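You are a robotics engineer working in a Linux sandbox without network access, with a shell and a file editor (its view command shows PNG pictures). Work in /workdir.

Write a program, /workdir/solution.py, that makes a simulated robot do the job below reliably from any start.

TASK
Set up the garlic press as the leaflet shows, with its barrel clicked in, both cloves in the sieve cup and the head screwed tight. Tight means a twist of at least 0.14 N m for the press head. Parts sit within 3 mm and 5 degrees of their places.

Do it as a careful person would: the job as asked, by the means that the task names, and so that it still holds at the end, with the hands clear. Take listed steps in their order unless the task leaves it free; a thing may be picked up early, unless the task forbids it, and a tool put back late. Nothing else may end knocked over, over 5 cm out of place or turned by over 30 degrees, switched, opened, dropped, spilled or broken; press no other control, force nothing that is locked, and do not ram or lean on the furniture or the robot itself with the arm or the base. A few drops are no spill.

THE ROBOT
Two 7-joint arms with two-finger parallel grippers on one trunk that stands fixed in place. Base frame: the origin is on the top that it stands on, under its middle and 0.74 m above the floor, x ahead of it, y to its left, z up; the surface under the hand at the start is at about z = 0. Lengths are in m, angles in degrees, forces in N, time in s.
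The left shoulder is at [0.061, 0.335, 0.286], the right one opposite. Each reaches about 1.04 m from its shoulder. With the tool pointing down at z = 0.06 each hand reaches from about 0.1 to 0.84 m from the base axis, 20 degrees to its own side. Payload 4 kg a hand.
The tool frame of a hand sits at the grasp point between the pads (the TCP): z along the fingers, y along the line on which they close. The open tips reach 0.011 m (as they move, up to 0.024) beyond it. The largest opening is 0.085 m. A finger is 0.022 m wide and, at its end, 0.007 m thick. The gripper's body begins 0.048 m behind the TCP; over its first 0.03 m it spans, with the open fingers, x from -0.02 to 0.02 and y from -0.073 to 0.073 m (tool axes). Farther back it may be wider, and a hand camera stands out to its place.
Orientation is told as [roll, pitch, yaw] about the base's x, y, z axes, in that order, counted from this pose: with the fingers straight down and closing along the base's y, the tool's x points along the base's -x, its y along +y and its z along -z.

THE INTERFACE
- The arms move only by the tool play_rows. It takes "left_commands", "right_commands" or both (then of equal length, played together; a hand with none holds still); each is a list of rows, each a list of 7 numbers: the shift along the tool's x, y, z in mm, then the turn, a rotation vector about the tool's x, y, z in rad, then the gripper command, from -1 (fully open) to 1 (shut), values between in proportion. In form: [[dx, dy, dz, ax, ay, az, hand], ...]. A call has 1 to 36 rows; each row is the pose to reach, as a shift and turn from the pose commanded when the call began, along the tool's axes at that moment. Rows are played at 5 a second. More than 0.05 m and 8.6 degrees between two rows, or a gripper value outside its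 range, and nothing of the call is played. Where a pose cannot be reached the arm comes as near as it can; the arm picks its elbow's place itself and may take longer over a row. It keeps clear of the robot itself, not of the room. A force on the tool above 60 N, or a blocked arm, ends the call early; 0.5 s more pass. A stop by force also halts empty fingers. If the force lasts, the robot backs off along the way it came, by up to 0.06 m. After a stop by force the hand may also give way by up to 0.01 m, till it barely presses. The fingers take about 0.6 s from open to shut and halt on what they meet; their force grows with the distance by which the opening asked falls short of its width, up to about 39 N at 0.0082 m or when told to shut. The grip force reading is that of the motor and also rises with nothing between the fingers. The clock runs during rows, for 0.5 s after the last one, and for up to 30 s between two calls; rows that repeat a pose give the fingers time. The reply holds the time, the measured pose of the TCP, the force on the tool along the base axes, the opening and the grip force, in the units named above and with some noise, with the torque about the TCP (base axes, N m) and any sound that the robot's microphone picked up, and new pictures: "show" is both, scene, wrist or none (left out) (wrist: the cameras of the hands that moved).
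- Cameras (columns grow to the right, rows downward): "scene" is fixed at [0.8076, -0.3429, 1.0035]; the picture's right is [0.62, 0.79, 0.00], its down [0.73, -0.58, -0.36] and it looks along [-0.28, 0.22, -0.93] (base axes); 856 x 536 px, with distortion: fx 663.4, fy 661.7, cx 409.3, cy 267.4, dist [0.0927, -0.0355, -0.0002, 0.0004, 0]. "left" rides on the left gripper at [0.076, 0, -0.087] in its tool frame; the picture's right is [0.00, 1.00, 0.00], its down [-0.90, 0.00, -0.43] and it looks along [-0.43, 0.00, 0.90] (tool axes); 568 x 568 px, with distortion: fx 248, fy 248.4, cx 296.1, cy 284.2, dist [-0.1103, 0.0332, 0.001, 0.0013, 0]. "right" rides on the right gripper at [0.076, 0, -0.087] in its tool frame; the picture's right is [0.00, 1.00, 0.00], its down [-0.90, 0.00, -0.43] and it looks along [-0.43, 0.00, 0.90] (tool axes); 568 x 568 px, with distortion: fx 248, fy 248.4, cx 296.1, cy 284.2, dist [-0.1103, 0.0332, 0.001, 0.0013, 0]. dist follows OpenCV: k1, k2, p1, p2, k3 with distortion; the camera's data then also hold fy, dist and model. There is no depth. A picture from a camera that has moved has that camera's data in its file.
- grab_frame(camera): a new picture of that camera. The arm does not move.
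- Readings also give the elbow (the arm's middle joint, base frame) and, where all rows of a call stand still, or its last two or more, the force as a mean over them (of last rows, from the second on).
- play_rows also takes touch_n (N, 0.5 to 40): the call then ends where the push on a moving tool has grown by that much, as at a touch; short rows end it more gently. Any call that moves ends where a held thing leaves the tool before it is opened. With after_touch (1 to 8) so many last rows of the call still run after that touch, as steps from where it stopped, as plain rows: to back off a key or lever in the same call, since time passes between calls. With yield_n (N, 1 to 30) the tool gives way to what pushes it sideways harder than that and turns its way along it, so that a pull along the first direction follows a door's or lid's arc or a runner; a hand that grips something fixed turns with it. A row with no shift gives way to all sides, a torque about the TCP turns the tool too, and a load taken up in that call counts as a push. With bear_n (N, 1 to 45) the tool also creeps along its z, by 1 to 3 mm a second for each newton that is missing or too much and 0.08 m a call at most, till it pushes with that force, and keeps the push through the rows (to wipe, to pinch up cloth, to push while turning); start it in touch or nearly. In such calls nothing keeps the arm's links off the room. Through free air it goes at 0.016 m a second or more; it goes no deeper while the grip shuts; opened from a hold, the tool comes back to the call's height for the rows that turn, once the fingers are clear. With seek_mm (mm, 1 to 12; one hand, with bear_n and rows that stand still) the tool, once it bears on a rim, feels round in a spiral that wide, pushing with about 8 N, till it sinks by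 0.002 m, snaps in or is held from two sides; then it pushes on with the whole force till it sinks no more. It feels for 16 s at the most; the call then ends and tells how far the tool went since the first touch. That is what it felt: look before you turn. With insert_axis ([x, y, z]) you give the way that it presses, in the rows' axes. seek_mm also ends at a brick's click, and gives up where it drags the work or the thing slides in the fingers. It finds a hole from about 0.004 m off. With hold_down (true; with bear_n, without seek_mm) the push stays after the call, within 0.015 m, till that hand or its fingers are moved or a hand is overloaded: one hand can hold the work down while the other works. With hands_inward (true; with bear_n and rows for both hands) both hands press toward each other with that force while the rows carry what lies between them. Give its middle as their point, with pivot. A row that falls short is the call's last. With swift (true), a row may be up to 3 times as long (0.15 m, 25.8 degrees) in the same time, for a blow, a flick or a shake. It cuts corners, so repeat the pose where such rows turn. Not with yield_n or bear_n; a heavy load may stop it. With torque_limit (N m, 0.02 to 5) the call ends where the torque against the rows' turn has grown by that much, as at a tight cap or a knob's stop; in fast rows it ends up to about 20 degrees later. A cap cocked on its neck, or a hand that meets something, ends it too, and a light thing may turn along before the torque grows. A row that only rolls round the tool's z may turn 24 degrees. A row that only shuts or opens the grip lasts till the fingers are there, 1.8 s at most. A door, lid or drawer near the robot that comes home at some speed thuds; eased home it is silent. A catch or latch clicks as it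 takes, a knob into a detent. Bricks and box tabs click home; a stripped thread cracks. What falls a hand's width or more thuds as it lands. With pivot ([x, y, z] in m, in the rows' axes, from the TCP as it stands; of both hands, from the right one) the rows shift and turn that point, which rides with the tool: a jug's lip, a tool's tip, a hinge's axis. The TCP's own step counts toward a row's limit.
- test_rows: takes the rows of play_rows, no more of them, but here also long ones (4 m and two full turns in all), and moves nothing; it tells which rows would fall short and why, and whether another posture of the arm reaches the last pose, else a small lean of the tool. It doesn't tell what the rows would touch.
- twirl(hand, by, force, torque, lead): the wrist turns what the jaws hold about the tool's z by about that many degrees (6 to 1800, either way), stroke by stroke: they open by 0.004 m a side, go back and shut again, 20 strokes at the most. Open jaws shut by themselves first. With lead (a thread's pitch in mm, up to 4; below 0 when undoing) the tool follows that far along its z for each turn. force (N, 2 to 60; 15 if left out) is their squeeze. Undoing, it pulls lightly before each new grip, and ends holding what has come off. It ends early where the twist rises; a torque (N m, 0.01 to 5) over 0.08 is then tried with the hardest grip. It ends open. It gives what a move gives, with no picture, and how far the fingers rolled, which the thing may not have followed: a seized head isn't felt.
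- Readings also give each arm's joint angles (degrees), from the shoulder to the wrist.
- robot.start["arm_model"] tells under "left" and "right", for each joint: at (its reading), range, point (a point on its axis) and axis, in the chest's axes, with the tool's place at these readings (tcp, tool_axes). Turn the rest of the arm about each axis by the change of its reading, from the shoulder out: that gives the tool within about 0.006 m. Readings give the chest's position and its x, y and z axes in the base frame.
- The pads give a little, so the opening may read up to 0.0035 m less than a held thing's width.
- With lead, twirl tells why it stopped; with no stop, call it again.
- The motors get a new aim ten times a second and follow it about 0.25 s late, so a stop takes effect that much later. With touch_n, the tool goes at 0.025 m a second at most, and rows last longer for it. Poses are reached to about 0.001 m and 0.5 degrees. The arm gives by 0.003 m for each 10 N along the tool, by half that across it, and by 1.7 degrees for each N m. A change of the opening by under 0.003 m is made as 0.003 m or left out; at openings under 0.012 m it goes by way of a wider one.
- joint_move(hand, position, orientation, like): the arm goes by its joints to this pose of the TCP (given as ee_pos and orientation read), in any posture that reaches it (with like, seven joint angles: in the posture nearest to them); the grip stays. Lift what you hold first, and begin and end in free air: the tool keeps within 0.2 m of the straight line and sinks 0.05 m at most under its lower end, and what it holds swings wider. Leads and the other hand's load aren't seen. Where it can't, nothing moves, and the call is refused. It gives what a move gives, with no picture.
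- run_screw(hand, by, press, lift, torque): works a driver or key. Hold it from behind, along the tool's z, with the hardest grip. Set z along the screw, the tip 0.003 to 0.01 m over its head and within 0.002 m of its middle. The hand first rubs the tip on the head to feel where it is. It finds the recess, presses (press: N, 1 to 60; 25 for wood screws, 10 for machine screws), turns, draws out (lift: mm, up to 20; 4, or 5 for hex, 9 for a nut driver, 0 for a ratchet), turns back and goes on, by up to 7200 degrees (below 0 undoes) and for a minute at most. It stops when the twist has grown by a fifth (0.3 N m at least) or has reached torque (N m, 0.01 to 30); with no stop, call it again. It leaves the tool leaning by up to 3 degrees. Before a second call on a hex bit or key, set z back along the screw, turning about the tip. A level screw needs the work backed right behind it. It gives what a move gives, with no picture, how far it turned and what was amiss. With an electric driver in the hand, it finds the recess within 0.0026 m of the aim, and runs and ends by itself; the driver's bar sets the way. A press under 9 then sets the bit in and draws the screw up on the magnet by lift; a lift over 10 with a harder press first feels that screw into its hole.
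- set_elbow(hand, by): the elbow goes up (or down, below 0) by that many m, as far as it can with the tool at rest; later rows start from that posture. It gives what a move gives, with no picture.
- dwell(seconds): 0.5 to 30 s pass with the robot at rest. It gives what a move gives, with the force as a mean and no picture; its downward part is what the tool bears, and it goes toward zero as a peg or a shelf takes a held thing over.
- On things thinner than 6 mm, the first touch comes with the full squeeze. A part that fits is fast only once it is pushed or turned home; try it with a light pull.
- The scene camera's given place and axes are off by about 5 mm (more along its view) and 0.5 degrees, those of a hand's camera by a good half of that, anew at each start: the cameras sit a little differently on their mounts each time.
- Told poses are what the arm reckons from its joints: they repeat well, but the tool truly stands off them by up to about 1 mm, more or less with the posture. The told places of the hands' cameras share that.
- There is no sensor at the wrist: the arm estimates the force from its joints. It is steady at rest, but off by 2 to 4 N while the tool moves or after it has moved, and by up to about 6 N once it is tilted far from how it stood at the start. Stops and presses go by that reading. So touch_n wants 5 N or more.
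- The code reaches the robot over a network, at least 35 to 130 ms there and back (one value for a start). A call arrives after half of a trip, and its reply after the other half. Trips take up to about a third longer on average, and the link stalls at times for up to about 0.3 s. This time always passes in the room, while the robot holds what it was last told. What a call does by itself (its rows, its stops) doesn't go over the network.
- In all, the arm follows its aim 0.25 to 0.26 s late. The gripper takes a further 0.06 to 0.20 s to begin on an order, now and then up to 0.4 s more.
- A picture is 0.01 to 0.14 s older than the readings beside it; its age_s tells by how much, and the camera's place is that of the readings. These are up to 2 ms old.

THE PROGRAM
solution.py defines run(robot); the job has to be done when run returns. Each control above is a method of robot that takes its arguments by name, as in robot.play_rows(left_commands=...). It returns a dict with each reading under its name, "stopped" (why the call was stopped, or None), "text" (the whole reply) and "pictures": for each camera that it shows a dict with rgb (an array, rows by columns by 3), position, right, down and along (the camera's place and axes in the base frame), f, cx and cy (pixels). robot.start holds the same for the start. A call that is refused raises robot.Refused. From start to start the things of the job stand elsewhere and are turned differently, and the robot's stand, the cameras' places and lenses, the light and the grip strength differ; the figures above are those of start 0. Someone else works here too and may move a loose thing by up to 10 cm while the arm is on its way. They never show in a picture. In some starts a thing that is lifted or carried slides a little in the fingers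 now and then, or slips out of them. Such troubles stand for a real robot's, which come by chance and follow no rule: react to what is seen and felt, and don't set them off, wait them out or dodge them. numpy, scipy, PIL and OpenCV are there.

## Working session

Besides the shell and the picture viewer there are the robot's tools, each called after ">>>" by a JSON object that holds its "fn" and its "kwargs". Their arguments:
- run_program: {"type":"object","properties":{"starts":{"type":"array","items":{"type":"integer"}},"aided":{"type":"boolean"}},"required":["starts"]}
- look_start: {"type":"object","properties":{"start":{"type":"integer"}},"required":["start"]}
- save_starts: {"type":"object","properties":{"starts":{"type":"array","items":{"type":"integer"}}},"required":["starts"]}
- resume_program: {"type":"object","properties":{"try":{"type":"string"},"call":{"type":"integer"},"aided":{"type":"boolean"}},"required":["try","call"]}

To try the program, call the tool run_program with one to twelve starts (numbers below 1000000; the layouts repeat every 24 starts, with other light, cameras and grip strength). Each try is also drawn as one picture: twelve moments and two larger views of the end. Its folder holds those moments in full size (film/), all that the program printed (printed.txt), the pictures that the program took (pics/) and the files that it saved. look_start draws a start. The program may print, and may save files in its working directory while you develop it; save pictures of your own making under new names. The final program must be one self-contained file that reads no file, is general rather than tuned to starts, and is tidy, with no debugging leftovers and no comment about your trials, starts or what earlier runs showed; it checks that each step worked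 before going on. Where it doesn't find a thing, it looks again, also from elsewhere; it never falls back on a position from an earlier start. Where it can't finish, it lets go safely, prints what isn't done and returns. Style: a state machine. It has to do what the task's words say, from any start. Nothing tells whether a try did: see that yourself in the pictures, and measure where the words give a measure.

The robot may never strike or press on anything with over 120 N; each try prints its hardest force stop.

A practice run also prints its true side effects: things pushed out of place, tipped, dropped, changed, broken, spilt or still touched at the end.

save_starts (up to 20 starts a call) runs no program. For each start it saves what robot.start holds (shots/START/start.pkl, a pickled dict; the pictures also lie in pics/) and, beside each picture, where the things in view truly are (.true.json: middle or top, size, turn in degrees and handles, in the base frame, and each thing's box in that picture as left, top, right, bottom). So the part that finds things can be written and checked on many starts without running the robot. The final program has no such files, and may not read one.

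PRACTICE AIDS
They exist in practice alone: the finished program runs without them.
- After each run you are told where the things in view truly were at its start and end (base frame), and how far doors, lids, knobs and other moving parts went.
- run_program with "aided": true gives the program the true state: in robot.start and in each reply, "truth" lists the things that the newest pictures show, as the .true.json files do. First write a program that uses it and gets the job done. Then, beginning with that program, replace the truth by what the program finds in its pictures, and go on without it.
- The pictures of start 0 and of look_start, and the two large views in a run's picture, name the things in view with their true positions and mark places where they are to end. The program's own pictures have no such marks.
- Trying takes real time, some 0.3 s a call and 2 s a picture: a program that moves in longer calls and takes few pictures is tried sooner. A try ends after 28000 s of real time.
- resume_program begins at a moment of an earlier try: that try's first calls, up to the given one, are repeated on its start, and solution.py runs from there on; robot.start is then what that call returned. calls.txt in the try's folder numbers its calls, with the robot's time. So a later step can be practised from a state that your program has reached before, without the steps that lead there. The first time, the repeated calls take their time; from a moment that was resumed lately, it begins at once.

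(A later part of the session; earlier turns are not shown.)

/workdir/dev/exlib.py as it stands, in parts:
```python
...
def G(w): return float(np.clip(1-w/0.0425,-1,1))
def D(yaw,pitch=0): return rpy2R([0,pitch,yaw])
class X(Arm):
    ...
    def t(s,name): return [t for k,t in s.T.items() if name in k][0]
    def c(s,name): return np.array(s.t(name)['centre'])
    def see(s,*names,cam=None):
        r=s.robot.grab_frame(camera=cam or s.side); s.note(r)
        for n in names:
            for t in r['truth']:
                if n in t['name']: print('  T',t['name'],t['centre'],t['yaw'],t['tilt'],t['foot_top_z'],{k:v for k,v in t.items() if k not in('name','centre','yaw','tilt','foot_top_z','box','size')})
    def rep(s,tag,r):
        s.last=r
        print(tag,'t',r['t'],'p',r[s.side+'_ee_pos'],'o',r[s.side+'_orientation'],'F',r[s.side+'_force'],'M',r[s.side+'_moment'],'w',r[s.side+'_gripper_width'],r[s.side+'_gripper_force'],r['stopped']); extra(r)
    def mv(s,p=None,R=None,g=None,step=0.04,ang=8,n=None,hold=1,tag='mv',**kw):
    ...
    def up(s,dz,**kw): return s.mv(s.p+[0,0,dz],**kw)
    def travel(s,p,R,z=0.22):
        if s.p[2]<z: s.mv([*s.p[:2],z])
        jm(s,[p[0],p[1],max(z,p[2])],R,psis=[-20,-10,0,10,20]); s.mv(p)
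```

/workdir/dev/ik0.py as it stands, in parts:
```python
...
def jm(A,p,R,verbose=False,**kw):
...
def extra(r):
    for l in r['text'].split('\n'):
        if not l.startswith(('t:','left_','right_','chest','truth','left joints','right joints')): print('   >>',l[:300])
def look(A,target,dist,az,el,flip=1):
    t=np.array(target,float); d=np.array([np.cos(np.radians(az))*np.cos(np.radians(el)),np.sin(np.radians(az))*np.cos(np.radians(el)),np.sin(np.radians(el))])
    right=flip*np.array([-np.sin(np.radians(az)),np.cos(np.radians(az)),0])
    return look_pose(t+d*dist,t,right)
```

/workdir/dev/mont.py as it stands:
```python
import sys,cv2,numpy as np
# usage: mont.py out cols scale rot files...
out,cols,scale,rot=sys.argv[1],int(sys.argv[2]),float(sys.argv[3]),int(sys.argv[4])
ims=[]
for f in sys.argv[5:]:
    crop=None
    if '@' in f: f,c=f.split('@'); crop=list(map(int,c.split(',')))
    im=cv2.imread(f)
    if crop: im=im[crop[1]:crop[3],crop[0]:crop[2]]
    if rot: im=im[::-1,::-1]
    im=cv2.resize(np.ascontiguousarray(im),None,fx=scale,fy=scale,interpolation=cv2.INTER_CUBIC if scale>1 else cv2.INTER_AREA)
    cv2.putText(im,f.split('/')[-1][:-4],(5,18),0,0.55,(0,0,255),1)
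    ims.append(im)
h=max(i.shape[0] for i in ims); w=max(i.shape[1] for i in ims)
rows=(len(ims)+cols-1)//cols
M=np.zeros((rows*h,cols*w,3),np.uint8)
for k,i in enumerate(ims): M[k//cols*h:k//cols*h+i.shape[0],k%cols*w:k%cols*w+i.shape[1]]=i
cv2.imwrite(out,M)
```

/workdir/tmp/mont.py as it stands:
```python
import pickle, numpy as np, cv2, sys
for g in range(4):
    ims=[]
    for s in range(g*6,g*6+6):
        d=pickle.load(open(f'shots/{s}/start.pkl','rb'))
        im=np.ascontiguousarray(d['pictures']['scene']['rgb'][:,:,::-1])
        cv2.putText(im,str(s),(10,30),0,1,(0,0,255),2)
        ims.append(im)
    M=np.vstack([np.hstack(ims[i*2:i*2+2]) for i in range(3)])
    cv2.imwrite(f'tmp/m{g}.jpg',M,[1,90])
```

View /workdir/runs/007_start15/film.png

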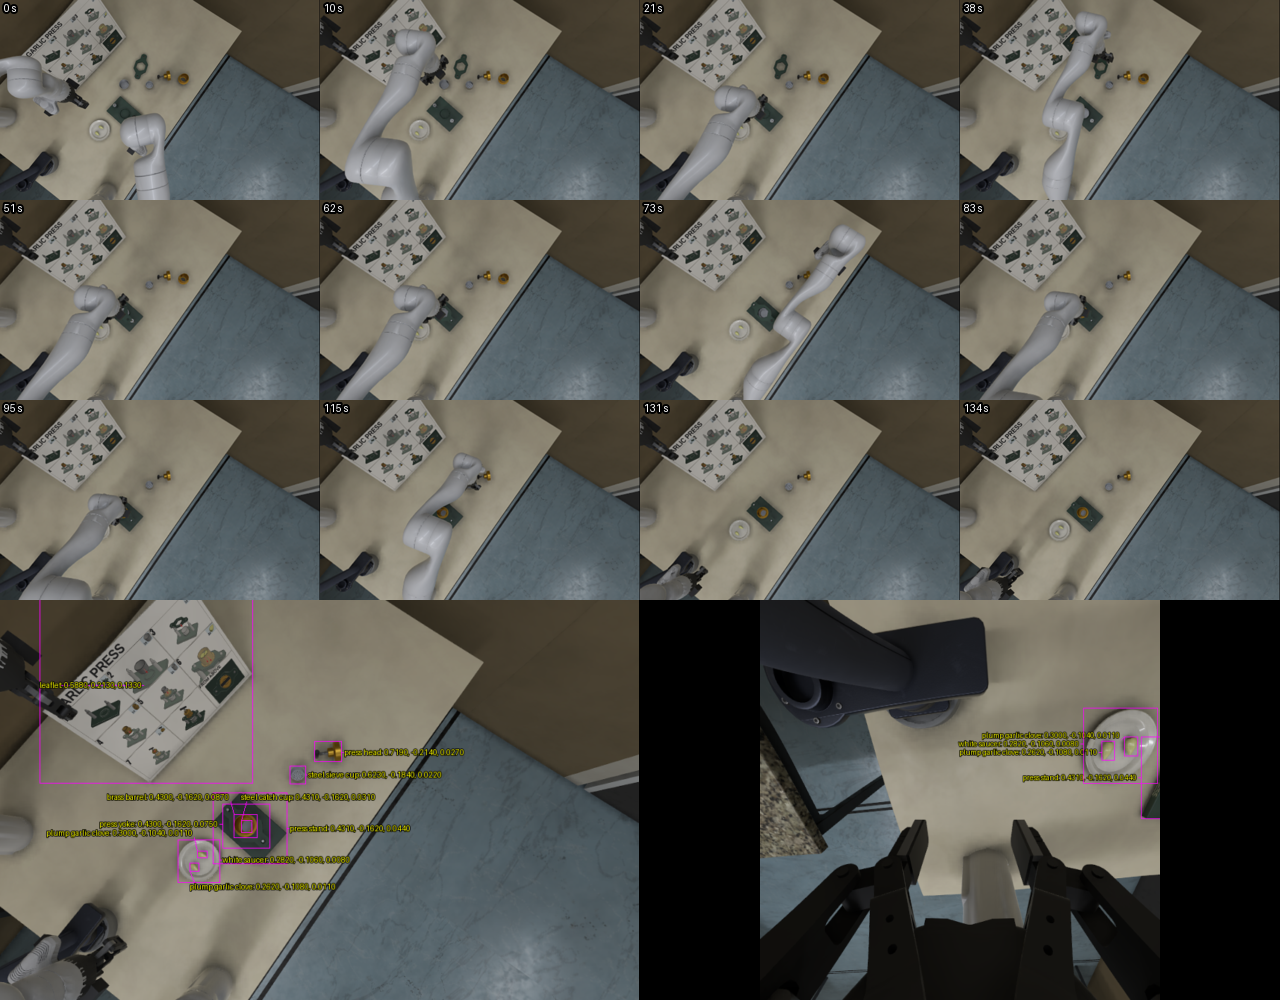

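```bash
cd /workdir; cut -c1-110 runs/007_start15/calls.txt | awk 'NR<30 || NR>85'; ls runs/007_start15/pics | grep png | tr '\n' ' '
```

```text
1 1.5 s play_rows
2 3.5 s play_rows
3 3.6 s grab_frame
4 4.9 s play_rows
5 9.7 s joint_move
6 11.1 s play_rows
7 11.2 s grab_frame
8 12.2 s play_rows
9 12.4 s grab_frame
10 13.8 s play_rows
11 13.9 s grab_frame
12 15.7 s play_rows
13 15.8 s grab_frame
14 16.9 s play_rows
15 17.0 s grab_frame
16 18.6 s play_rows
17 20.9 s joint_move
18 22.5 s play_rows
19 22.6 s grab_frame
20 23.7 s play_rows
21 23.8 s grab_frame
22 24.8 s play_rows
23 24.9 s grab_frame
24 26.9 s play_rows
25 27.1 s grab_frame
26 28.5 s play_rows
27 29.9 s play_rows
28 30.1 s grab_frame
29 31.3 s play_rows
86 93.4 s grab_frame
87 95.2 s play_rows
88 95.3 s grab_frame
89 97.2 s play_rows
90 97.3 s grab_frame
91 99.6 s play_rows
92 101.1 s play_rows
93 101.3 s grab_frame
94 102.5 s play_rows
95 103.5 s play_rows
96 109.0 s joint_move
97 110.4 s play_rows
98 110.5 s grab_frame
99 111.5 s play_rows
100 111.8 s grab_frame
101 113.1 s play_rows
102 113.2 s grab_frame
103 115.1 s play_rows
104 115.2 s grab_frame
105 116.5 s play_rows
106 116.6 s grab_frame
107 118.2 s play_rows
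108 122.7 s joint_move
109 124.0 s play_rows
110 124.1 s grab_frame
111 125.9 s play_rows
112 126.0 s grab_frame
113 127.9 s play_rows
114 128.0 s grab_frame
115 130.8 s play_rows
116 130.9 s grab_frame
117 132.3 s play_rows
118 132.5 s grab_frame
119 133.7 s play_rows
120 133.8 s grab_frame
121 133.9 s grab_frame
000_left.png 000_right.png 000_scene.png 003_scene.png 008_right.png 010_right.png 012_right.png 015_right.png 017_right.png 022_right.png 024_right.png 026_right.png 029_right.png 032_right.png 039_right.png 041_right.png 043_right.png 045_right.png 048_right.png 053_right.png 055_right.png 057_right.png 060_right.png 063_right.png 068_right.png 070_right.png 073_right.png 075_right.png 077_right.png 083_right.png 085_right.png 087_right.png 090_right.png 092_right.png 094_right.png 097_right.png 099_right.png 101_right.png 104_right.png 106_right.png 110_right.png 116_right.png 118_right.png 120_right.png 123_right.png 125_right.png 130_right.png 132_right.png 134_right.png 137_right.png 139_right.png 141_right.png 142_scene.png 
```

```bash
cd /workdir; python dev/mont.py tmp/m.png 4 1.25 0 $(for n in 017 022 029 032 048 060 063 085 090 110 120 123; do echo runs/007_start15/pics/${n}_right.png@124,120,468,464; done)
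```

```text
(no output)
```

View /workdir/tmp/m.png

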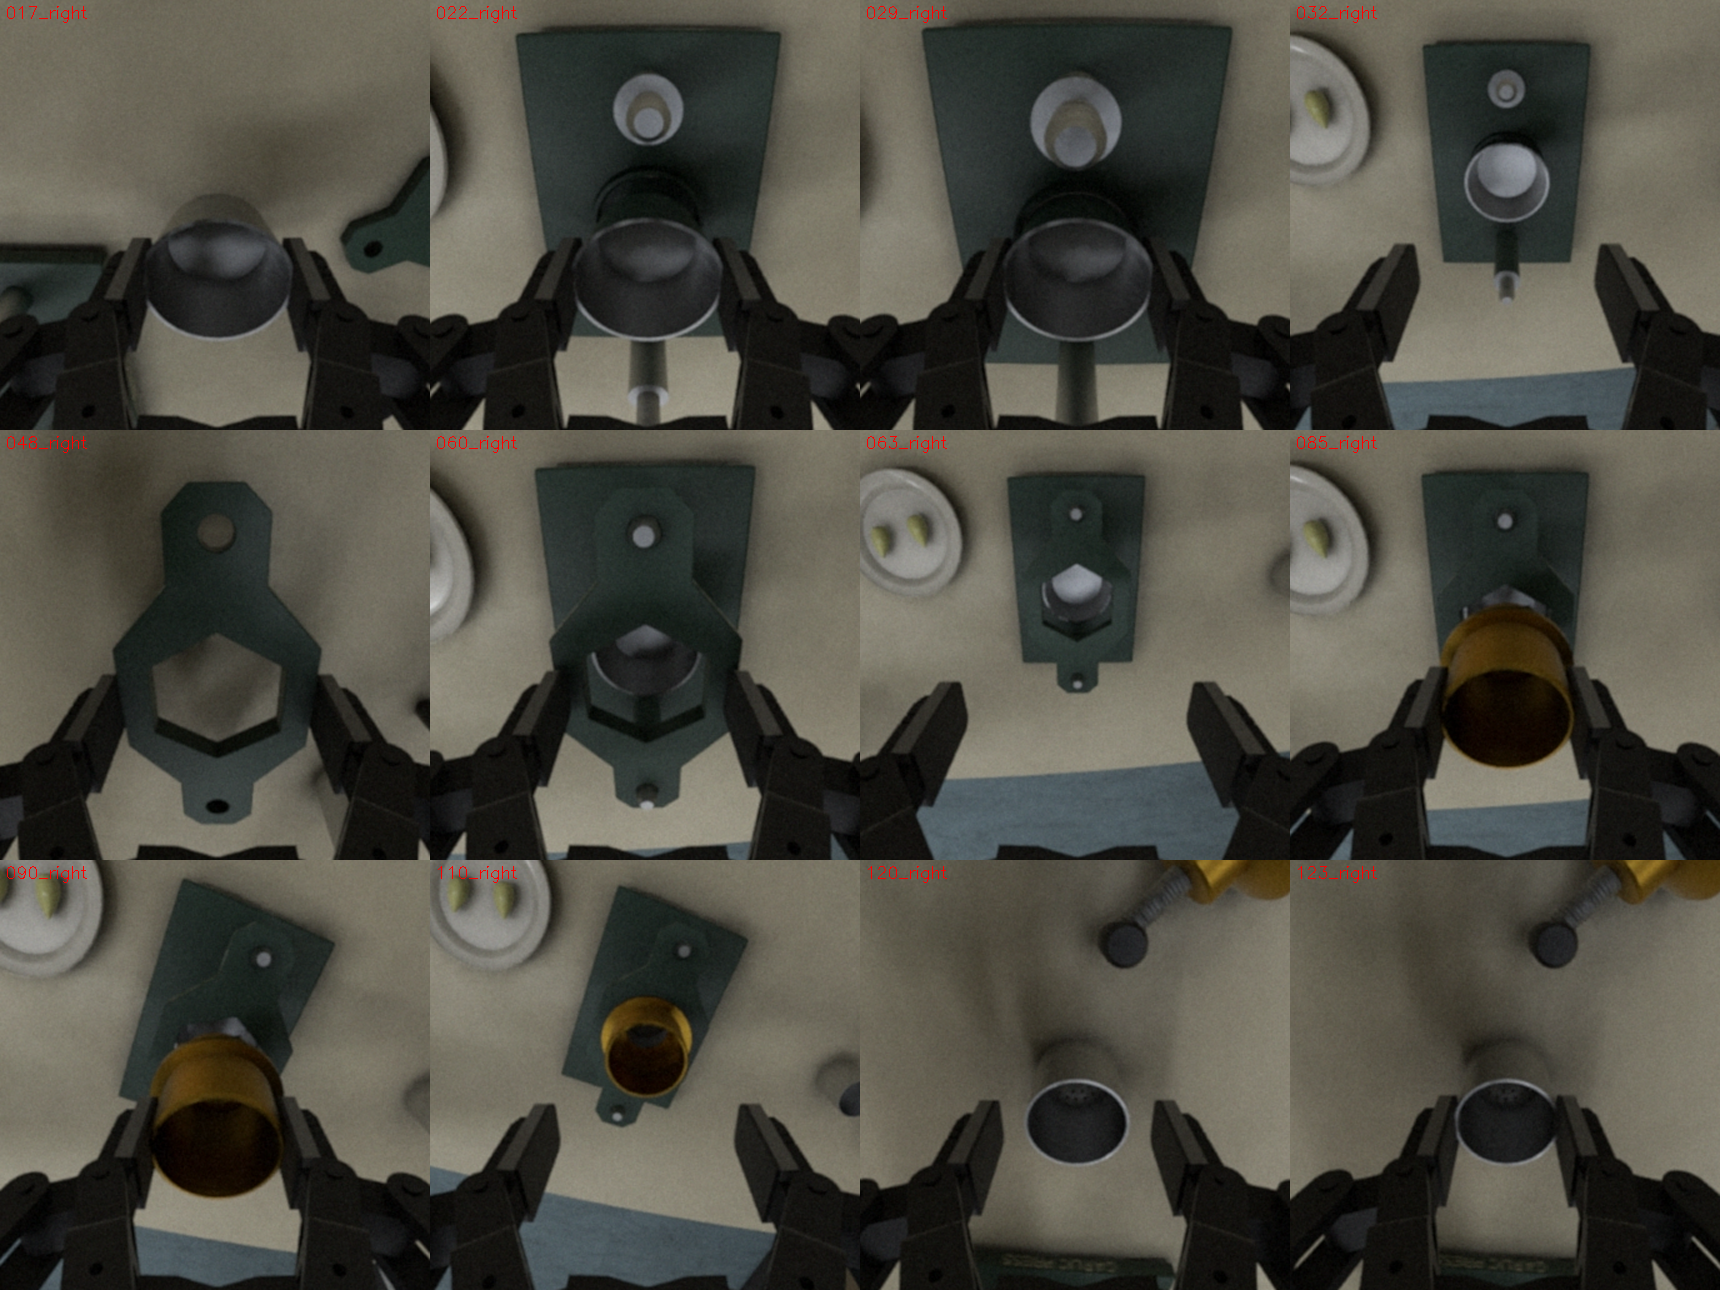

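```bash
cd /workdir; cat > dev/ex6.py <<'E'
def run(robot):
    A=X(robot,'right'); A.g=G(0.046); p0=A.p.copy(); R=A.R; p0[2]=0.060
    for dx,dy in [(0,0),(8,0),(4,0),(2,0),(1,0),(-1,0),(-2,0),(-4,0),(0,1),(0,2),(0,-1),(0,-2),(0,4)]:
        A.mv(p0+[dx/1000,dy/1000,0],R); r=A.up(-0.018,touch_n=6,step=0.002,tag='%d %d'%(dx,dy)); A.see('catch'); A.mv([*A.p[:2],0.06])
    A.mv(p0,R); r=A.up(-0.018,touch_n=6,step=0.002,tag='c'); A.mv(hold=8,bear_n=12,tag='bear'); A.see('catch')
    A.mv(hold=8,bear_n=10,seek_mm=4,tag='seek'); A.see('catch')
    A.mv(g=G(0.075)); A.up(0.12); A.see('catch')
    for az,el,d in [(180,30,0.2),(0,35,0.2)]:
        p,R=look(A,[0.431,-0.162,0.02],d,az,el,-1)
        if jm(A,p+[0,0,0.1],R): A.mv(p); A.see('catch'); A.up(0.1)
E
cat dev/base0.py dev/ik0.py dev/exlib.py dev/ex6.py > solution.py
```

```text
(no output)
```

>>> {"fn": "resume_program", "kwargs": {"try": "runs/007_start15", "call": 23, "aided": true}}

```text
start 15: the program ran to its end; ended at 125 s after 69 calls; force stops 0; side effects: none; picture: runs/008_start15/film.png
truly, at the start (base frame, m): press stand middle [0.431, -0.162, 0.044], turned -96.0 degrees; steel catch cup middle [0.557, -0.065, 0.016], turned -16.0 degrees; press yoke middle [0.696, -0.074, 0.005], turned -162.0 degrees; steel sieve cup middle [0.633, -0.18, 0.022], turned -102.0 degrees; plump garlic clove middle [0.262, -0.108, 0.011], turned -1.0 degrees; plump garlic clove middle [0.3, -0.104, 0.011], turned 15.0 degrees; brass barrel middle [0.77, -0.311, 0.029], turned 179.0 degrees; press head middle [0.719, -0.214, 0.027], turned 65.0 degrees; white saucer middle [0.282, -0.106, 0.008], turned 6.0 degrees; leaflet middle [0.588, 0.213, 0.133], turned -5.0 degrees
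truly, at the end (base frame, m): press stand middle [0.431, -0.162, 0.044], turned -96.0 degrees; steel catch cup middle [0.431, -0.162, 0.031], turned -17.0 degrees; press yoke middle [0.696, -0.074, 0.005], turned -162.0 degrees; steel sieve cup middle [0.633, -0.18, 0.022], turned -102.0 degrees; plump garlic clove middle [0.262, -0.108, 0.011], turned -1.0 degrees; plump garlic clove middle [0.3, -0.104, 0.011], turned 15.0 degrees; brass barrel middle [0.77, -0.311, 0.029], turned 179.0 degrees; press head middle [0.719, -0.214, 0.027], turned 65.0 degrees; white saucer middle [0.282, -0.106, 0.008], turned 6.0 degrees; leaflet middle [0.588, 0.213, 0.133], turned -5.0 degrees
4] w 0.0529 36.8 stopped in row 8 (right hand): the force on the tool changed by as much as was asked; the commanded pose now lies on the row's line, as far along as the tool got
   >> stopped in row 8 (right hand): the force on the tool changed by as much as was asked; the commanded pose now lies on the row's line, as far along as the tool got
  T steel catch cup [0.431, -0.163, 0.031] -16.0 0 [0.015, 0.048] {}
0 4 t 78.3 p [0.4307, -0.162, 0.0491] o [0.0, 0.1, -95.9] F [-3.1, -3.1, 4.4] M [-0.08, -0.22, -0.07] w 0.0529 36.3 stopped in row 9 (right hand): the force on the tool changed by as much as was asked; the commanded pose now lies on the row's line, as far along as the tool got
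   >> stopped in row 9 (right hand): the force on the tool changed by as much as was asked; the commanded pose now lies on the row's line, as far along as the tool got
  T steel catch cup [0.431, -0.162, 0.031] -17.0 0 [0.015, 0.047] {}
c t 82.7 p [0.4311, -0.1617, 0.0496] o [0.0, 0.2, -95.8] F [-2.4, -1.9, 1.1] M [0.14, -0.14, -0.18] w 0.0529 36.5 stopped in row 8 (right hand): the force on the tool changed by as much as was asked; the commanded pose now lies on the row's line, as far along as the tool got
   >> stopped in row 8 (right hand): the force on the tool changed by as much as was asked; the commanded pose now lies on the row's line, as far along as the tool got
bear t 85.1 p [0.4308, -0.1619, 0.0489] o [0.0, 0.2, -95.9] F [-5.8, -5.1, 9.8] M [0.04, -0.14, -0.19] w 0.0529 36.4 None
  T steel catch cup [0.431, -0.162, 0.031] -17.0 0 [0.015, 0.047] {}
seek t 102.0 p [0.4314, -0.1618, 0.0479] o [0.1, 1.0, -95.7] F [-3.6, 0.9, 8.6] M [-0.02, -0.29, -0.36] w 0.0524 36.3 None
   >> the right tool went since the first touch: [0.0005, 0.0002, -0.0008]
  T steel catch cup [0.431, -0.162, 0.032] -17.0 2 [0.015, 0.048] {}
  T steel catch cup [0.431, -0.162, 0.031] -17.0 0 [0.015, 0.047] {}
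jm [ 0.37  -0.162  0.191] [ -0. -34.  -0.] err [ 0.3  0.3 -0.3] 0.1 dq [-4.  0. -4. -0.  1.  0. -1.] q [ 51.   5.   0. 140.  68.  28.  69.] dt 4.3 None
   >> right hand out of reach, approached as far as the arm can: row 3 (row 3: joint 4 at its end (1 is at the shoulder); short by 0.023 m and 0.0 degrees)
  T steel catch cup [0.431, -0.162, 0.031] -17.0 0 [0.015, 0.047] {}
jm [ 0.486 -0.162  0.196] [  0. -29. 180.] err [-0.5  0.2 -0.5] 0.4 dq [-1.  0. -1. -0.  1.  0. -0.] q [ 16.  47.  -0.  63.  -8.  98. -15.] dt 5.5 None
  T steel catch cup [0.431, -0.162, 0.031] -17.0 0 [0.015, 0.047] {}
```

```bash
cd /workdir; grep -v '>> stopped' runs/008_start15/printed.txt | cut -c1-130; ls runs/008_start15/pics | grep png | tail -4
```

```text
0 0 t 28.2 p [0.4308, -0.1622, 0.049] o [-0.1, 0.2, -95.8] F [-1.4, -0.7, 3.7] M [0.03, 0.02, -0.07] w 0.0529 36.8 stopped in row 
  T steel catch cup [0.431, -0.162, 0.031] -16.0 0 [0.015, 0.047] {}
8 0 t 32.0 p [0.4394, -0.1624, 0.055] o [-0.1, 0.3, -95.8] F [-0.5, -0.6, 2.9] M [0.07, 0.09, -0.13] w 0.0529 36.0 stopped in row 
  T steel catch cup [0.439, -0.162, 0.037] -16.0 0 [0.021, 0.053] {}
4 0 t 35.9 p [0.4348, -0.1622, 0.0546] o [0.4, -0.1, -95.8] F [-1.3, -0.6, 3.4] M [0.03, 0.17, -0.12] w 0.0529 36.6 stopped in row
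  T steel catch cup [0.435, -0.162, 0.037] -16.0 1 [0.02, 0.053] {}
2 0 t 39.8 p [0.433, -0.1624, 0.0531] o [-0.3, 0.0, -95.8] F [-1.5, 0.2, 1.0] M [-0.06, 0.07, -0.08] w 0.0529 36.9 stopped in row 
  T steel catch cup [0.433, -0.163, 0.035] -16.0 0 [0.019, 0.051] {}
1 0 t 44.1 p [0.4316, -0.1626, 0.0505] o [-0.5, 0.4, -95.8] F [-1.5, -1.0, 1.5] M [0.23, -0.12, -0.17] w 0.0529 36.8 stopped in ro
  T steel catch cup [0.431, -0.162, 0.032] -16.0 0 [0.016, 0.049] {}
-1 0 t 48.3 p [0.4308, -0.1624, 0.0491] o [0.2, 0.4, -95.8] F [-1.2, 1.3, 2.6] M [-0.34, -0.03, -0.05] w 0.0529 36.6 stopped in ro
  T steel catch cup [0.431, -0.162, 0.031] -16.0 0 [0.015, 0.047] {}
-2 0 t 52.7 p [0.4301, -0.1625, 0.0492] o [-0.1, 0.1, -95.9] F [0.5, 1.2, 3.2] M [0.12, -0.16, 0.06] w 0.0529 36.6 stopped in row 
  T steel catch cup [0.43, -0.163, 0.031] -16.0 0 [0.015, 0.047] {}
-4 0 t 56.4 p [0.426, -0.1622, 0.0548] o [-0.2, 0.0, -95.8] F [-1.9, -0.4, 3.7] M [0.06, -0.1, 0.11] w 0.0529 37.2 stopped in row 
  T steel catch cup [0.426, -0.162, 0.037] -16.0 0 [0.021, 0.053] {}
0 1 t 60.8 p [0.4307, -0.1618, 0.0488] o [-0.2, 0.1, -95.8] F [-2.3, -0.1, 3.4] M [0.0, -0.24, -0.29] w 0.0529 36.2 stopped in row
  T steel catch cup [0.431, -0.162, 0.031] -16.0 0 [0.015, 0.047] {}
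0 2 t 65.0 p [0.4315, -0.1614, 0.0508] o [0.1, 0.3, -95.8] F [-1.6, -1.8, 3.9] M [0.15, 0.15, -0.21] w 0.0529 36.8 stopped in row 
  T steel catch cup [0.431, -0.162, 0.033] -16.0 0 [0.017, 0.049] {}
0 -1 t 69.4 p [0.4307, -0.1623, 0.049] o [-0.2, 0.1, -95.8] F [-0.4, 0.1, 3.5] M [0.08, -0.02, -0.07] w 0.0529 36.3 stopped in row
  T steel catch cup [0.431, -0.162, 0.031] -16.0 0 [0.015, 0.047] {}
0 -2 t 73.7 p [0.4312, -0.1625, 0.049] o [-0.3, 0.3, -95.8] F [-2.0, 1.6, 3.8] M [0.16, 0.01, -0.24] w 0.0529 36.8 stopped in row 
  T steel catch cup [0.431, -0.163, 0.031] -16.0 0 [0.015, 0.048] {}
0 4 t 78.3 p [0.4307, -0.162, 0.0491] o [0.0, 0.1, -95.9] F [-3.1, -3.1, 4.4] M [-0.08, -0.22, -0.07] w 0.0529 36.3 stopped in row
  T steel catch cup [0.431, -0.162, 0.031] -17.0 0 [0.015, 0.047] {}
c t 82.7 p [0.4311, -0.1617, 0.0496] o [0.0, 0.2, -95.8] F [-2.4, -1.9, 1.1] M [0.14, -0.14, -0.18] w 0.0529 36.5 stopped in row 8
bear t 85.1 p [0.4308, -0.1619, 0.0489] o [0.0, 0.2, -95.9] F [-5.8, -5.1, 9.8] M [0.04, -0.14, -0.19] w 0.0529 36.4 None
  T steel catch cup [0.431, -0.162, 0.031] -17.0 0 [0.015, 0.047] {}
seek t 102.0 p [0.4314, -0.1618, 0.0479] o [0.1, 1.0, -95.7] F [-3.6, 0.9, 8.6] M [-0.02, -0.29, -0.36] w 0.0524 36.3 None
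   >> the right tool went since the first touch: [0.0005, 0.0002, -0.0008]
  T steel catch cup [0.431, -0.162, 0.032] -17.0 2 [0.015, 0.048] {}
  T steel catch cup [0.431, -0.162, 0.031] -17.0 0 [0.015, 0.047] {}
jm [ 0.37  -0.162  0.191] [ -0. -34.  -0.] err [ 0.3  0.3 -0.3] 0.1 dq [-4.  0. -4. -0.  1.  0. -1.] q [ 51.   5.   0. 140.  68.  
   >> right hand out of reach, approached as far as the arm can: row 3 (row 3: joint 4 at its end (1 is at the shoulder); short by
  T steel catch cup [0.431, -0.162, 0.031] -17.0 0 [0.015, 0.047] {}
jm [ 0.486 -0.162  0.196] [  0. -29. 180.] err [-0.5  0.2 -0.5] 0.4 dq [-1.  0. -1. -0.  1.  0. -0.] q [ 16.  47.  -0.  63.  -8.  
  T steel catch cup [0.431, -0.162, 0.031] -17.0 0 [0.015, 0.047] {}
097_right.png
100_right.png
104_right.png
110_right.png
```

```bash
cd /workdir
sed -i "s/r\[s.side+'_gripper_force'\],r\['stopped'\]); extra(r)/r[s.side+'_gripper_force']); extra(r)/" dev/exlib.py
sed -i "s/print('   >>',l\[:300\])/print('   >>',l[:200].replace('the force on the tool changed by as much as was asked','touch').split('; the commanded')[0])/" dev/ik0.py
cat > dev/ex7.py <<'E'
def near(y,ref,per=180): return ref+(y-ref+per/2)%per-per/2
def run(robot):
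    A=X(robot,'right'); A.see('stand',cam='scene'); S=A.c('barrel')
    def pick(name,yaw,z,w,open_=0.085):
      for k in range(3):
        A.mv(g=G(open_)); A.see(cam='scene'); c=A.c(name); A.travel([*c[:2],0.13],D(yaw)); A.see(); c=A.c(name)
        A.mv([*c[:2],z]); A.mv(g=G(w),tag='grip'); r=A.up(0.06); A.see(name)
        if not r['stopped']: return
    def align(name,z,yaw):
        A.travel([*S[:2],z],D(yaw)); A.see(name)
        d=S-A.c(name); d[2]=0; A.mv(A.p+d); A.see(name)
    pick('sieve',180,0.054,0.035,0.06); align('sieve',0.18,180)
    A.up(-0.05,touch_n=8,step=0.005,tag='down'); A.see('sieve'); A.up(0.002); A.mv(g=G(0.06),tag='open'); A.see('sieve'); A.up(0.06); A.see('sieve','barrel')
    for k in range(2):
        A.see(cam='scene'); cl=[t for t in A.cl if t['centre'][2]<0.05][0]; c=np.array(cl['centre']); yaw=near(cl['yaw']+90,270)
        A.mv(g=G(0.03)); A.travel([*c[:2],0.1],D(yaw)); A.see('clove'); A.mv([*c[:2],0.0295],tag='at',touch_n=8); A.see()
        for w in ((0.017,0.014,0.011) if k==0 else (0.008,)): A.mv(g=G(w),tag='grip%g'%w)
        A.see('clove'); A.up(0.05); A.see('clove')
        A.travel([*S[:2],0.16],D(270)); A.see('clove'); A.mv([*S[:2],0.135],touch_n=8,tag='in'); A.see('clove'); A.mv(g=G(0.021),tag='open'); A.see('clove'); A.up(0.05); A.see('clove')
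    A.mv(g=-1); A.see('head',cam='scene'); c=A.c('head'); y=A.t('head')['yaw']+90; h=np.array([np.cos(np.radians(y)),np.sin(np.radians(y)),0])
    cap=c-h*(0.035-0.007); al=np.radians(55); zt=-(h*np.cos(al)+np.array([0,0,np.sin(al)])); yt=np.cross([0,0,1],h); xt=np.cross(yt,zt)
    if xt[2]<0: xt,yt=-xt,-yt
    R=np.array([xt,yt,zt]).T; p=cap-zt*0.008
    A.travel(p-zt*0.08,R); A.see('head'); A.mv(p,touch_n=8,tag='at'); A.see('head'); A.mv(g=1,tag='grip'); A.see('head'); A.up(0.08); A.see('head')
E
cat dev/base0.py dev/ik0.py dev/exlib.py dev/ex7.py > solution.py
```

```text
(no output)
```

>>> {"fn": "resume_program", "kwargs": {"try": "runs/007_start15", "call": 93, "aided": true}}

```text
start 15: the program ran to its end; ended at 205 s after 92 calls; force stops 1, the hardest at 75 N; side effects: press head is still touched; picture: runs/009_start15/film.png
truly, at the start (base frame, m): press stand middle [0.431, -0.162, 0.044], turned -96.0 degrees; steel catch cup middle [0.557, -0.065, 0.016], turned -16.0 degrees; press yoke middle [0.696, -0.074, 0.005], turned -162.0 degrees; steel sieve cup middle [0.633, -0.18, 0.022], turned -102.0 degrees; plump garlic clove middle [0.262, -0.108, 0.011], turned -1.0 degrees; plump garlic clove middle [0.3, -0.104, 0.011], turned 15.0 degrees; brass barrel middle [0.77, -0.311, 0.029], turned 179.0 degrees; press head middle [0.719, -0.214, 0.027], turned 65.0 degrees; white saucer middle [0.282, -0.106, 0.008], turned 6.0 degrees; leaflet middle [0.588, 0.213, 0.133], turned -5.0 degrees
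truly, at the end (base frame, m): press stand middle [0.431, -0.162, 0.044], turned -96.0 degrees; steel catch cup middle [0.431, -0.162, 0.031], turned -16.0 degrees; press yoke middle [0.431, -0.162, 0.075], turned -96.0 degrees; steel sieve cup middle [0.593, -0.235, 0.02], turned -40.0 degrees; plump garlic clove middle [0.424, -0.164, 0.026], turned -3.0 degrees; plump garlic clove middle [0.299, -0.104, 0.011], turned 15.0 degrees; brass barrel middle [0.426, -0.158, 0.099], turned -154.0 degrees; press head middle [0.72, -0.207, 0.107], turned -30.0 degrees; leaflet middle [0.588, 0.213, 0.133], turned -5.0 degrees
0.299, -0.104, 0.011] 15.0 9 [0.003, 0.02] {}
   >> heard: pop
   >> stops so far: 1, the hardest at 75 N
  T plump garlic clove [0.424, -0.164, 0.026] -3.0 78 [0.016, 0.035] {}
  T plump garlic clove [0.299, -0.104, 0.011] 15.0 9 [0.003, 0.02] {}
   >> stops so far: 1, the hardest at 75 N
jm [ 0.43  -0.162  0.22 ] [  0.   0. -90.] err [0.3 0.5 0.2] 0.2 dq [-2.  0. -2. -0.  1.  0. -1.] q [ 24.  18.  -0. 101.  -0.  60.  66.] dt 1.0 None
   >> stops so far: 1, the hardest at 75 N
   >> stops so far: 1, the hardest at 75 N
  T plump garlic clove [0.424, -0.164, 0.026] -3.0 78 [0.016, 0.035] {}
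  T plump garlic clove [0.299, -0.104, 0.011] 15.0 9 [0.003, 0.02] {}
in t 182.5 p [0.4305, -0.1614, 0.1583] o [-0.1, -0.1, -90.1] F [-0.4, -0.6, 3.7] M [0.18, -0.13, -0.18] w 0.0081 0.0
   >> stops so far: 1, the hardest at 75 N
   >> stopped in row 1 (right hand): touch
  T plump garlic clove [0.424, -0.164, 0.026] -3.0 78 [0.016, 0.035] {}
  T plump garlic clove [0.299, -0.104, 0.011] 15.0 9 [0.003, 0.02] {}
open t 183.9 p [0.4297, -0.162, 0.158] o [-0.1, -0.1, -90.1] F [-0.5, -0.4, 2.6] M [0.19, -0.13, -0.26] w 0.0207 0.1
   >> stops so far: 1, the hardest at 75 N
  T plump garlic clove [0.424, -0.164, 0.026] -3.0 78 [0.016, 0.035] {}
  T plump garlic clove [0.299, -0.104, 0.011] 15.0 9 [0.003, 0.02] {}
   >> stops so far: 1, the hardest at 75 N
  T plump garlic clove [0.424, -0.164, 0.026] -3.0 78 [0.016, 0.035] {}
  T plump garlic clove [0.299, -0.104, 0.011] 15.0 9 [0.003, 0.02] {}
   >> stops so far: 1, the hardest at 75 N
  T press head [0.719, -0.214, 0.027] 65.0 90 [0.0, 0.054] {}
   >> stops so far: 1, the hardest at 75 N
jm [ 0.699 -0.205  0.22 ] [  0.  35. 155.] err [-0.3 -0.2  0. ] 0.2 dq [ 1. -0.  2.  0. -2. -1.  2.] q [ 23.  36.  -0.  84.  39.  42. -73.] dt 7.7 None
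   >> stops so far: 1, the hardest at 75 N
   >> stops so far: 1, the hardest at 75 N
  T press head [0.719, -0.214, 0.027] 65.0 90 [0.0, 0.054] {}
at t 201.7 p [0.7404, -0.2245, 0.0328] o [-0.1, 34.9, 155.2] F [-1.1, -0.7, 2.8] M [0.0, 0.07, -0.08] w 0.0851 0.0
   >> stops so far: 1, the hardest at 75 N
  T press head [0.719, -0.214, 0.027] 65.0 90 [0.0, 0.054] {}
grip t 203.7 p [0.7401, -0.2243, 0.0341] o [0.0, 35.1, 155.1] F [-0.3, -3.1, 4.1] M [0.14, -0.21, -0.21] w 0.0552 37.2
   >> stops so far: 1, the hardest at 75 N
  T press head [0.72, -0.207, 0.027] -134.0 90 [0.0, 0.054] {}
   >> stops so far: 1, the hardest at 75 N
  T press head [0.72, -0.207, 0.107] -29.0 90 [0.079, 0.134] {}
```

```bash
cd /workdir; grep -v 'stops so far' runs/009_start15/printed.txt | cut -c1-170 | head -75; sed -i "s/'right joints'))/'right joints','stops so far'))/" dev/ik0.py
```

```text
  T press stand [0.431, -0.162, 0.044] -96.0 0 [0.0, 0.088] {}
jm [ 0.633 -0.18   0.22 ] [  0.   0. 180.] err [ 0.9  0.  -0.8] 0.3 dq [ 0.  0.  1. -0. -1.  0.  1.] q [ 15.  43.   0.  59.  -0.  78. -15.] dt 5.5 None
grip t 114.0 p [0.6333, -0.18, 0.054] o [-0.1, -0.2, -179.8] F [-0.4, 0.0, 1.5] M [0.03, 0.14, -0.24] w 0.04 22.9
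mv t 115.2 p [0.6332, -0.1801, 0.114] o [-0.2, 0.0, -179.8] F [-1.1, 0.3, 1.9] M [-0.13, 0.01, 0.0] w 0.0347 0.1
   >> stopped in row 3 (right hand): the held thing left the tool
  T steel sieve cup [0.599, -0.235, 0.02] -33.0 90 [-0.006, 0.047] {}
jm [ 0.598 -0.236  0.22 ] [  0.   0. 180.] err [ 0.2 -0.3  0.5] 0.4 dq [ 0. -0.  1.  0. -1. -0.  1.] q [ 10.  36.   0.  72.  -0.  72. -10.] dt 1.4 None
grip t 123.6 p [0.6013, -0.2352, 0.0605] o [-0.3, 0.4, -179.8] F [0.0, -0.6, 9.6] M [-0.03, -0.26, -0.16] w 0.0353 0.9
  T steel sieve cup [0.593, -0.235, 0.02] -40.0 90 [-0.005, 0.045] {}
jm [ 0.43  -0.162  0.22 ] [  0.   0. 180.] err [-0.2  0.4 -0.1] 0.2 dq [-1. -0. -2. -0.  0. -0. -0.] q [ 24.  18.  -0. 101.  -0.  60. -24.] dt 2.1 None
  T steel sieve cup [0.593, -0.235, 0.02] -40.0 90 [-0.005, 0.045] {}
  T steel sieve cup [0.593, -0.235, 0.02] -40.0 90 [-0.005, 0.045] {}
down t 134.7 p [0.2676, -0.0891, 0.1301] o [-0.1, -0.1, -179.8] F [-1.2, -0.5, 2.8] M [0.12, -0.07, -0.03] w 0.0347 0.0
  T steel sieve cup [0.593, -0.235, 0.02] -40.0 90 [-0.005, 0.045] {}
open t 137.1 p [0.2676, -0.0888, 0.1322] o [-0.1, 0.0, -179.8] F [-1.4, 0.8, 0.5] M [-0.06, -0.17, -0.31] w 0.0599 0.1
  T steel sieve cup [0.593, -0.235, 0.02] -40.0 90 [-0.005, 0.045] {}
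  T steel sieve cup [0.593, -0.235, 0.02] -40.0 90 [-0.005, 0.045] {}
  T brass barrel [0.43, -0.162, 0.087] -155.0 0 [0.058, 0.116] {}
jm [ 0.262 -0.108  0.22 ] [  0.   0. -91.] err [ 0.2  0.1 -0.1] 0.1 dq [-6.  0. -6. -0.  1.  0. -1.] q [ 48.   5.  -0. 119.  -0.  56.  41.] dt 5.4 None
  T plump garlic clove [0.262, -0.108, 0.011] -1.0 9 [0.003, 0.02] {}
  T plump garlic clove [0.3, -0.104, 0.011] 15.0 9 [0.003, 0.02] {}
at t 151.9 p [0.2624, -0.108, 0.0321] o [0.0, -0.1, -91.1] F [-1.6, 1.4, 5.3] M [-0.29, -0.19, -0.3] w 0.03 0.0
   >> stopped in row 3 (right hand): touch
grip0.017 t 153.2 p [0.2624, -0.1081, 0.032] o [0.0, -0.1, -91.1] F [-1.6, 1.4, 3.7] M [-0.28, -0.15, -0.28] w 0.0168 0.1
grip0.014 t 154.3 p [0.2624, -0.108, 0.0321] o [0.0, -0.1, -91.1] F [-1.6, 1.5, 3.8] M [-0.24, -0.16, -0.29] w 0.0148 1.7
grip0.011 t 155.5 p [0.2624, -0.1081, 0.0321] o [0.0, -0.1, -91.1] F [-1.4, 1.4, 4.1] M [-0.26, -0.12, -0.3] w 0.014 15.5
  T plump garlic clove [0.262, -0.108, 0.011] -1.0 8 [0.003, 0.02] {}
  T plump garlic clove [0.299, -0.104, 0.011] 15.0 9 [0.003, 0.02] {}
  T plump garlic clove [0.263, -0.108, 0.062] -1.0 8 [0.053, 0.07] {}
  T plump garlic clove [0.299, -0.104, 0.011] 15.0 9 [0.003, 0.02] {}
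jm [ 0.43  -0.162  0.22 ] [  0.   0. -90.] err [-0.2  0.3 -0.7] 0.1 dq [-1.  0. -1.  0.  0. -0. -0.] q [ 24.  18.  -0. 101.  -0.  60.  66.] dt 2.0 None
  T plump garlic clove [0.43, -0.162, 0.139] 0.0 8 [0.13, 0.148] {}
  T plump garlic clove [0.299, -0.104, 0.011] 15.0 9 [0.003, 0.02] {}
in t 163.8 p [0.4299, -0.1624, 0.1351] o [0.1, 0.0, -90.0] F [-0.9, 1.8, 2.9] M [-0.41, 0.09, -0.03] w 0.014 15.0
  T plump garlic clove [0.43, -0.162, 0.115] 0.0 8 [0.106, 0.123] {}
  T plump garlic clove [0.299, -0.104, 0.011] 15.0 9 [0.003, 0.02] {}
open t 165.3 p [0.4301, -0.1624, 0.1353] o [0.1, 0.0, -90.0] F [-0.8, 1.9, 2.9] M [-0.44, 0.02, -0.05] w 0.0204 0.1
  T plump garlic clove [0.424, -0.164, 0.026] -3.0 78 [0.016, 0.035] {}
  T plump garlic clove [0.299, -0.104, 0.011] 15.0 9 [0.003, 0.02] {}
  T plump garlic clove [0.424, -0.164, 0.026] -3.0 78 [0.016, 0.035] {}
  T plump garlic clove [0.299, -0.104, 0.011] 15.0 9 [0.003, 0.02] {}
jm [ 0.424 -0.164  0.22 ] [  0.   0. -93.] err [-0.5  0.2 -0.5] 0.1 dq [ 0. -0.  1.  0. -0. -0.  1.] q [ 25.  18.  -0. 102.  -0.  60.  62.] dt 1.0 None
mv t 172.0 p [0.422, -0.1626, 0.1368] o [-0.7, 0.1, -92.6] F [-2.9, 1.8, 3.8] M [-0.09, 0.15, 0.03] w 0.028 1.7
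   >> stopped in row 4 (right hand): the force on the tool passed its limit at 75 N (the readings are from after the stop)
  T plump garlic clove [0.424, -0.164, 0.026] -3.0 78 [0.016, 0.035] {}
  T plump garlic clove [0.299, -0.104, 0.011] 15.0 9 [0.003, 0.02] {}
at t 174.3 p [0.4216, -0.1629, 0.1081] o [0.0, -0.1, -92.5] F [-3.7, 2.0, 3.5] M [0.01, -0.12, -0.09] w 0.0305 0.0
   >> stopped in row 2 (right hand): touch
grip0.008 t 175.9 p [0.4135, -0.1627, 0.1086] o [-1.3, 0.0, -92.6] F [-16.2, -0.1, 6.9] M [0.36, 0.51, -0.1] w 0.0092 8.1
  T plump garlic clove [0.424, -0.164, 0.026] -3.0 78 [0.016, 0.035] {}
  T plump garlic clove [0.299, -0.104, 0.011] 15.0 9 [0.003, 0.02] {}
   >> heard: pop
  T plump garlic clove [0.424, -0.164, 0.026] -3.0 78 [0.016, 0.035] {}
  T plump garlic clove [0.299, -0.104, 0.011] 15.0 9 [0.003, 0.02] {}
jm [ 0.43  -0.162  0.22 ] [  0.   0. -90.] err [0.3 0.5 0.2] 0.2 dq [-2.  0. -2. -0.  1.  0. -1.] q [ 24.  18.  -0. 101.  -0.  60.  66.] dt 1.0 None
  T plump garlic clove [0.424, -0.164, 0.026] -3.0 78 [0.016, 0.035] {}
  T plump garlic clove [0.299, -0.104, 0.011] 15.0 9 [0.003, 0.02] {}
in t 182.5 p [0.4305, -0.1614, 0.1583] o [-0.1, -0.1, -90.1] F [-0.4, -0.6, 3.7] M [0.18, -0.13, -0.18] w 0.0081 0.0
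   >> stopped in row 1 (right hand): touch
  T plump garlic clove [0.424, -0.164, 0.026] -3.0 78 [0.016, 0.035] {}
  T plump garlic clove [0.299, -0.104, 0.011] 15.0 9 [0.003, 0.02] {}
open t 183.9 p [0.4297, -0.162, 0.158] o [-0.1, -0.1, -90.1] F [-0.5, -0.4, 2.6] M [0.19, -0.13, -0.26] w 0.0207 0.1
  T plump garlic clove [0.424, -0.164, 0.026] -3.0 78 [0.016, 0.035] {}
  T plump garlic clove [0.299, -0.104, 0.011] 15.0 9 [0.003, 0.02] {}
  T plump garlic clove [0.424, -0.164, 0.026] -3.0 78 [0.016, 0.035] {}
  T plump garlic clove [0.299, -0.104, 0.011] 15.0 9 [0.003, 0.02] {}
  T press head [0.719, -0.214, 0.027] 65.0 90 [0.0, 0.054] {}
jm [ 0.699 -0.205  0.22 ] [  0.  35. 155.] err [-0.3 -0.2  0. ] 0.2 dq [ 1. -0.  2.  0. -2. -1.  2.] q [ 23.  36.  -0.  84.  39.  42. -73.] dt 7.7 None
  T press head [0.719, -0.214, 0.027] 65.0 90 [0.0, 0.054] {}
at t 201.7 p [0.7404, -0.2245, 0.0328] o [-0.1, 34.9, 155.2] F [-1.1, -0.7, 2.8] M [0.0, 0.07, -0.08] w 0.0851 0.0
  T press head [0.719, -0.214, 0.027] 65.0 90 [0.0, 0.054] {}
grip t 203.7 p [0.7401, -0.2243, 0.0341] o [0.0, 35.1, 155.1] F [-0.3, -3.1, 4.1] M [0.14, -0.21, -0.21] w 0.0552 37.2
  T press head [0.72, -0.207, 0.027] -134.0 90 [0.0, 0.054] {}
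  T press head [0.72, -0.207, 0.107] -29.0 90 [0.079, 0.134] {}
```

View /workdir/runs/009_start15/film.png

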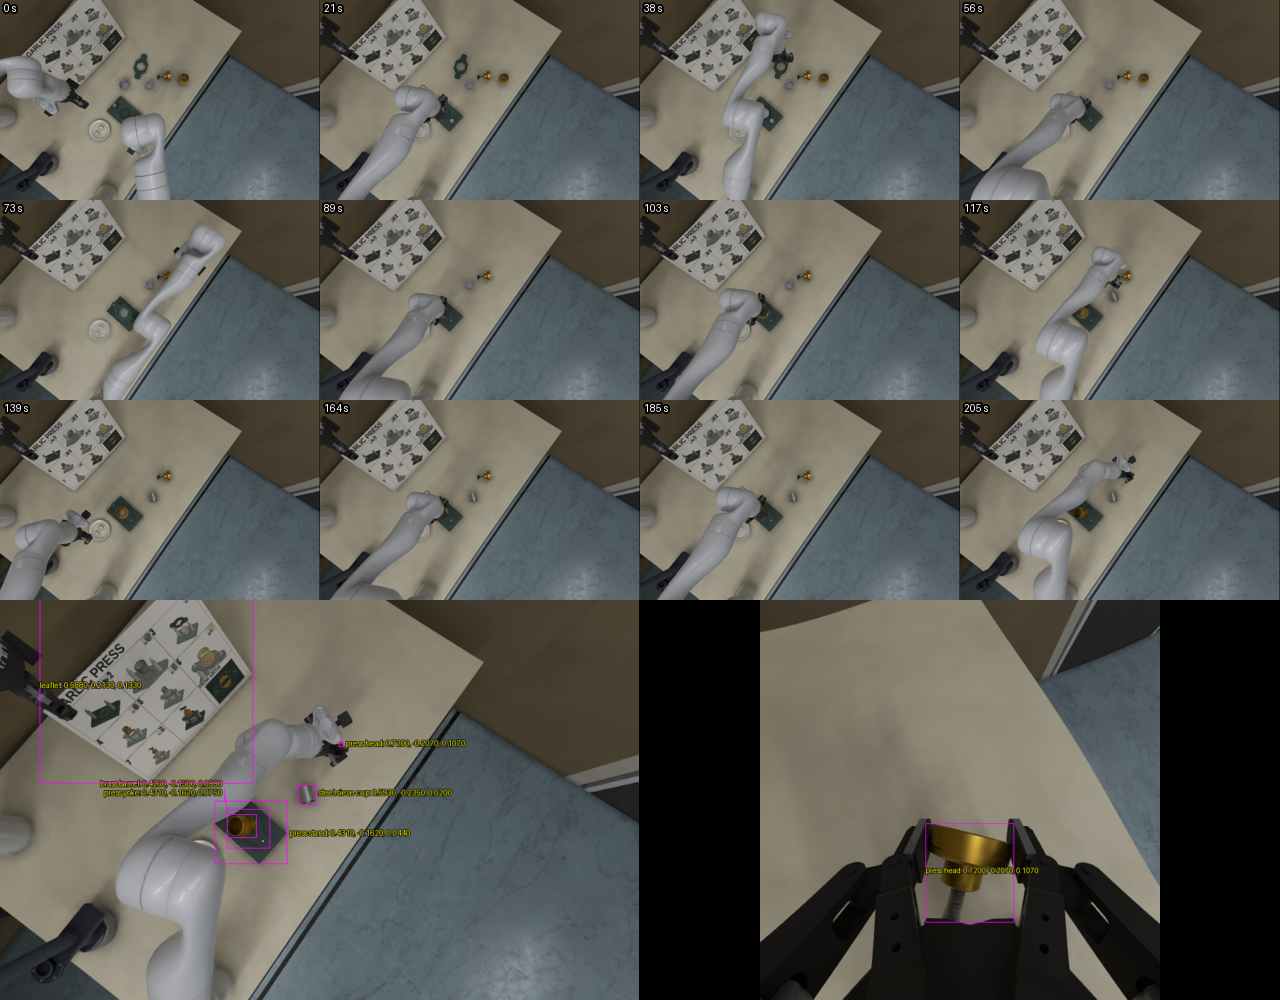

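```bash
cd /workdir
python - <<'E'
s=open('dev/ex7.py').read()
s=s.replace("y=A.t('head')['yaw']+90","y=141").replace("((0.017,0.014,0.011) if k==0 else (0.008,))","((0.0133,) if k==0 else (0.004,))").replace("A.mv(g=G(0.03)); A.travel","A.mv(g=G(0.026)); A.travel").replace("0.0295]","0.031]")
s=s.replace("r=A.up(0.06)","r=A.up(0.03,n=3)").replace("A.mv([*S[:2],0.135],touch_n=8,tag='in')","A.mv([*S[:2],0.125],touch_n=8,tag='in')")
s+='''
    # stand it upright
    Rh=np.array([[0,0,1.],np.cross(h,[0,0,1.]),h]).T; Ho=cap-h*0.007+[0,0,0.08]
    Rg=Rh.T@A.R; pg=Rh.T@(A.p-Ho)
    Rn=Rot.from_euler('z',200,degrees=True).as_matrix(); spot=np.array([0.60,-0.2,0.0])
    A.travel(spot+Rn@pg+[0,0,0.04],Rn@Rg); A.see('head'); A.up(-0.05,touch_n=8,step=0.005,tag='down'); A.see('head'); A.mv(g=-1,tag='open'); A.mv(A.p-A.R[:,2]*0.08); A.see('head')
    c=A.c('head'); A.travel([*c[:2],0.13],D(200)); A.see('head')
'''
open('dev/ex7.py','w').write(s)
E
cat dev/base0.py dev/ik0.py dev/exlib.py dev/ex7.py > solution.py; cat shots/*/pics/*scene.true.json | grep -o 'clove", "centre": [^]]*], "size": [^]]*]' | sed 's/.*size//' | sort | uniq -c
```

```text
     80 ": [0.015, 0.027, 0.013]
```

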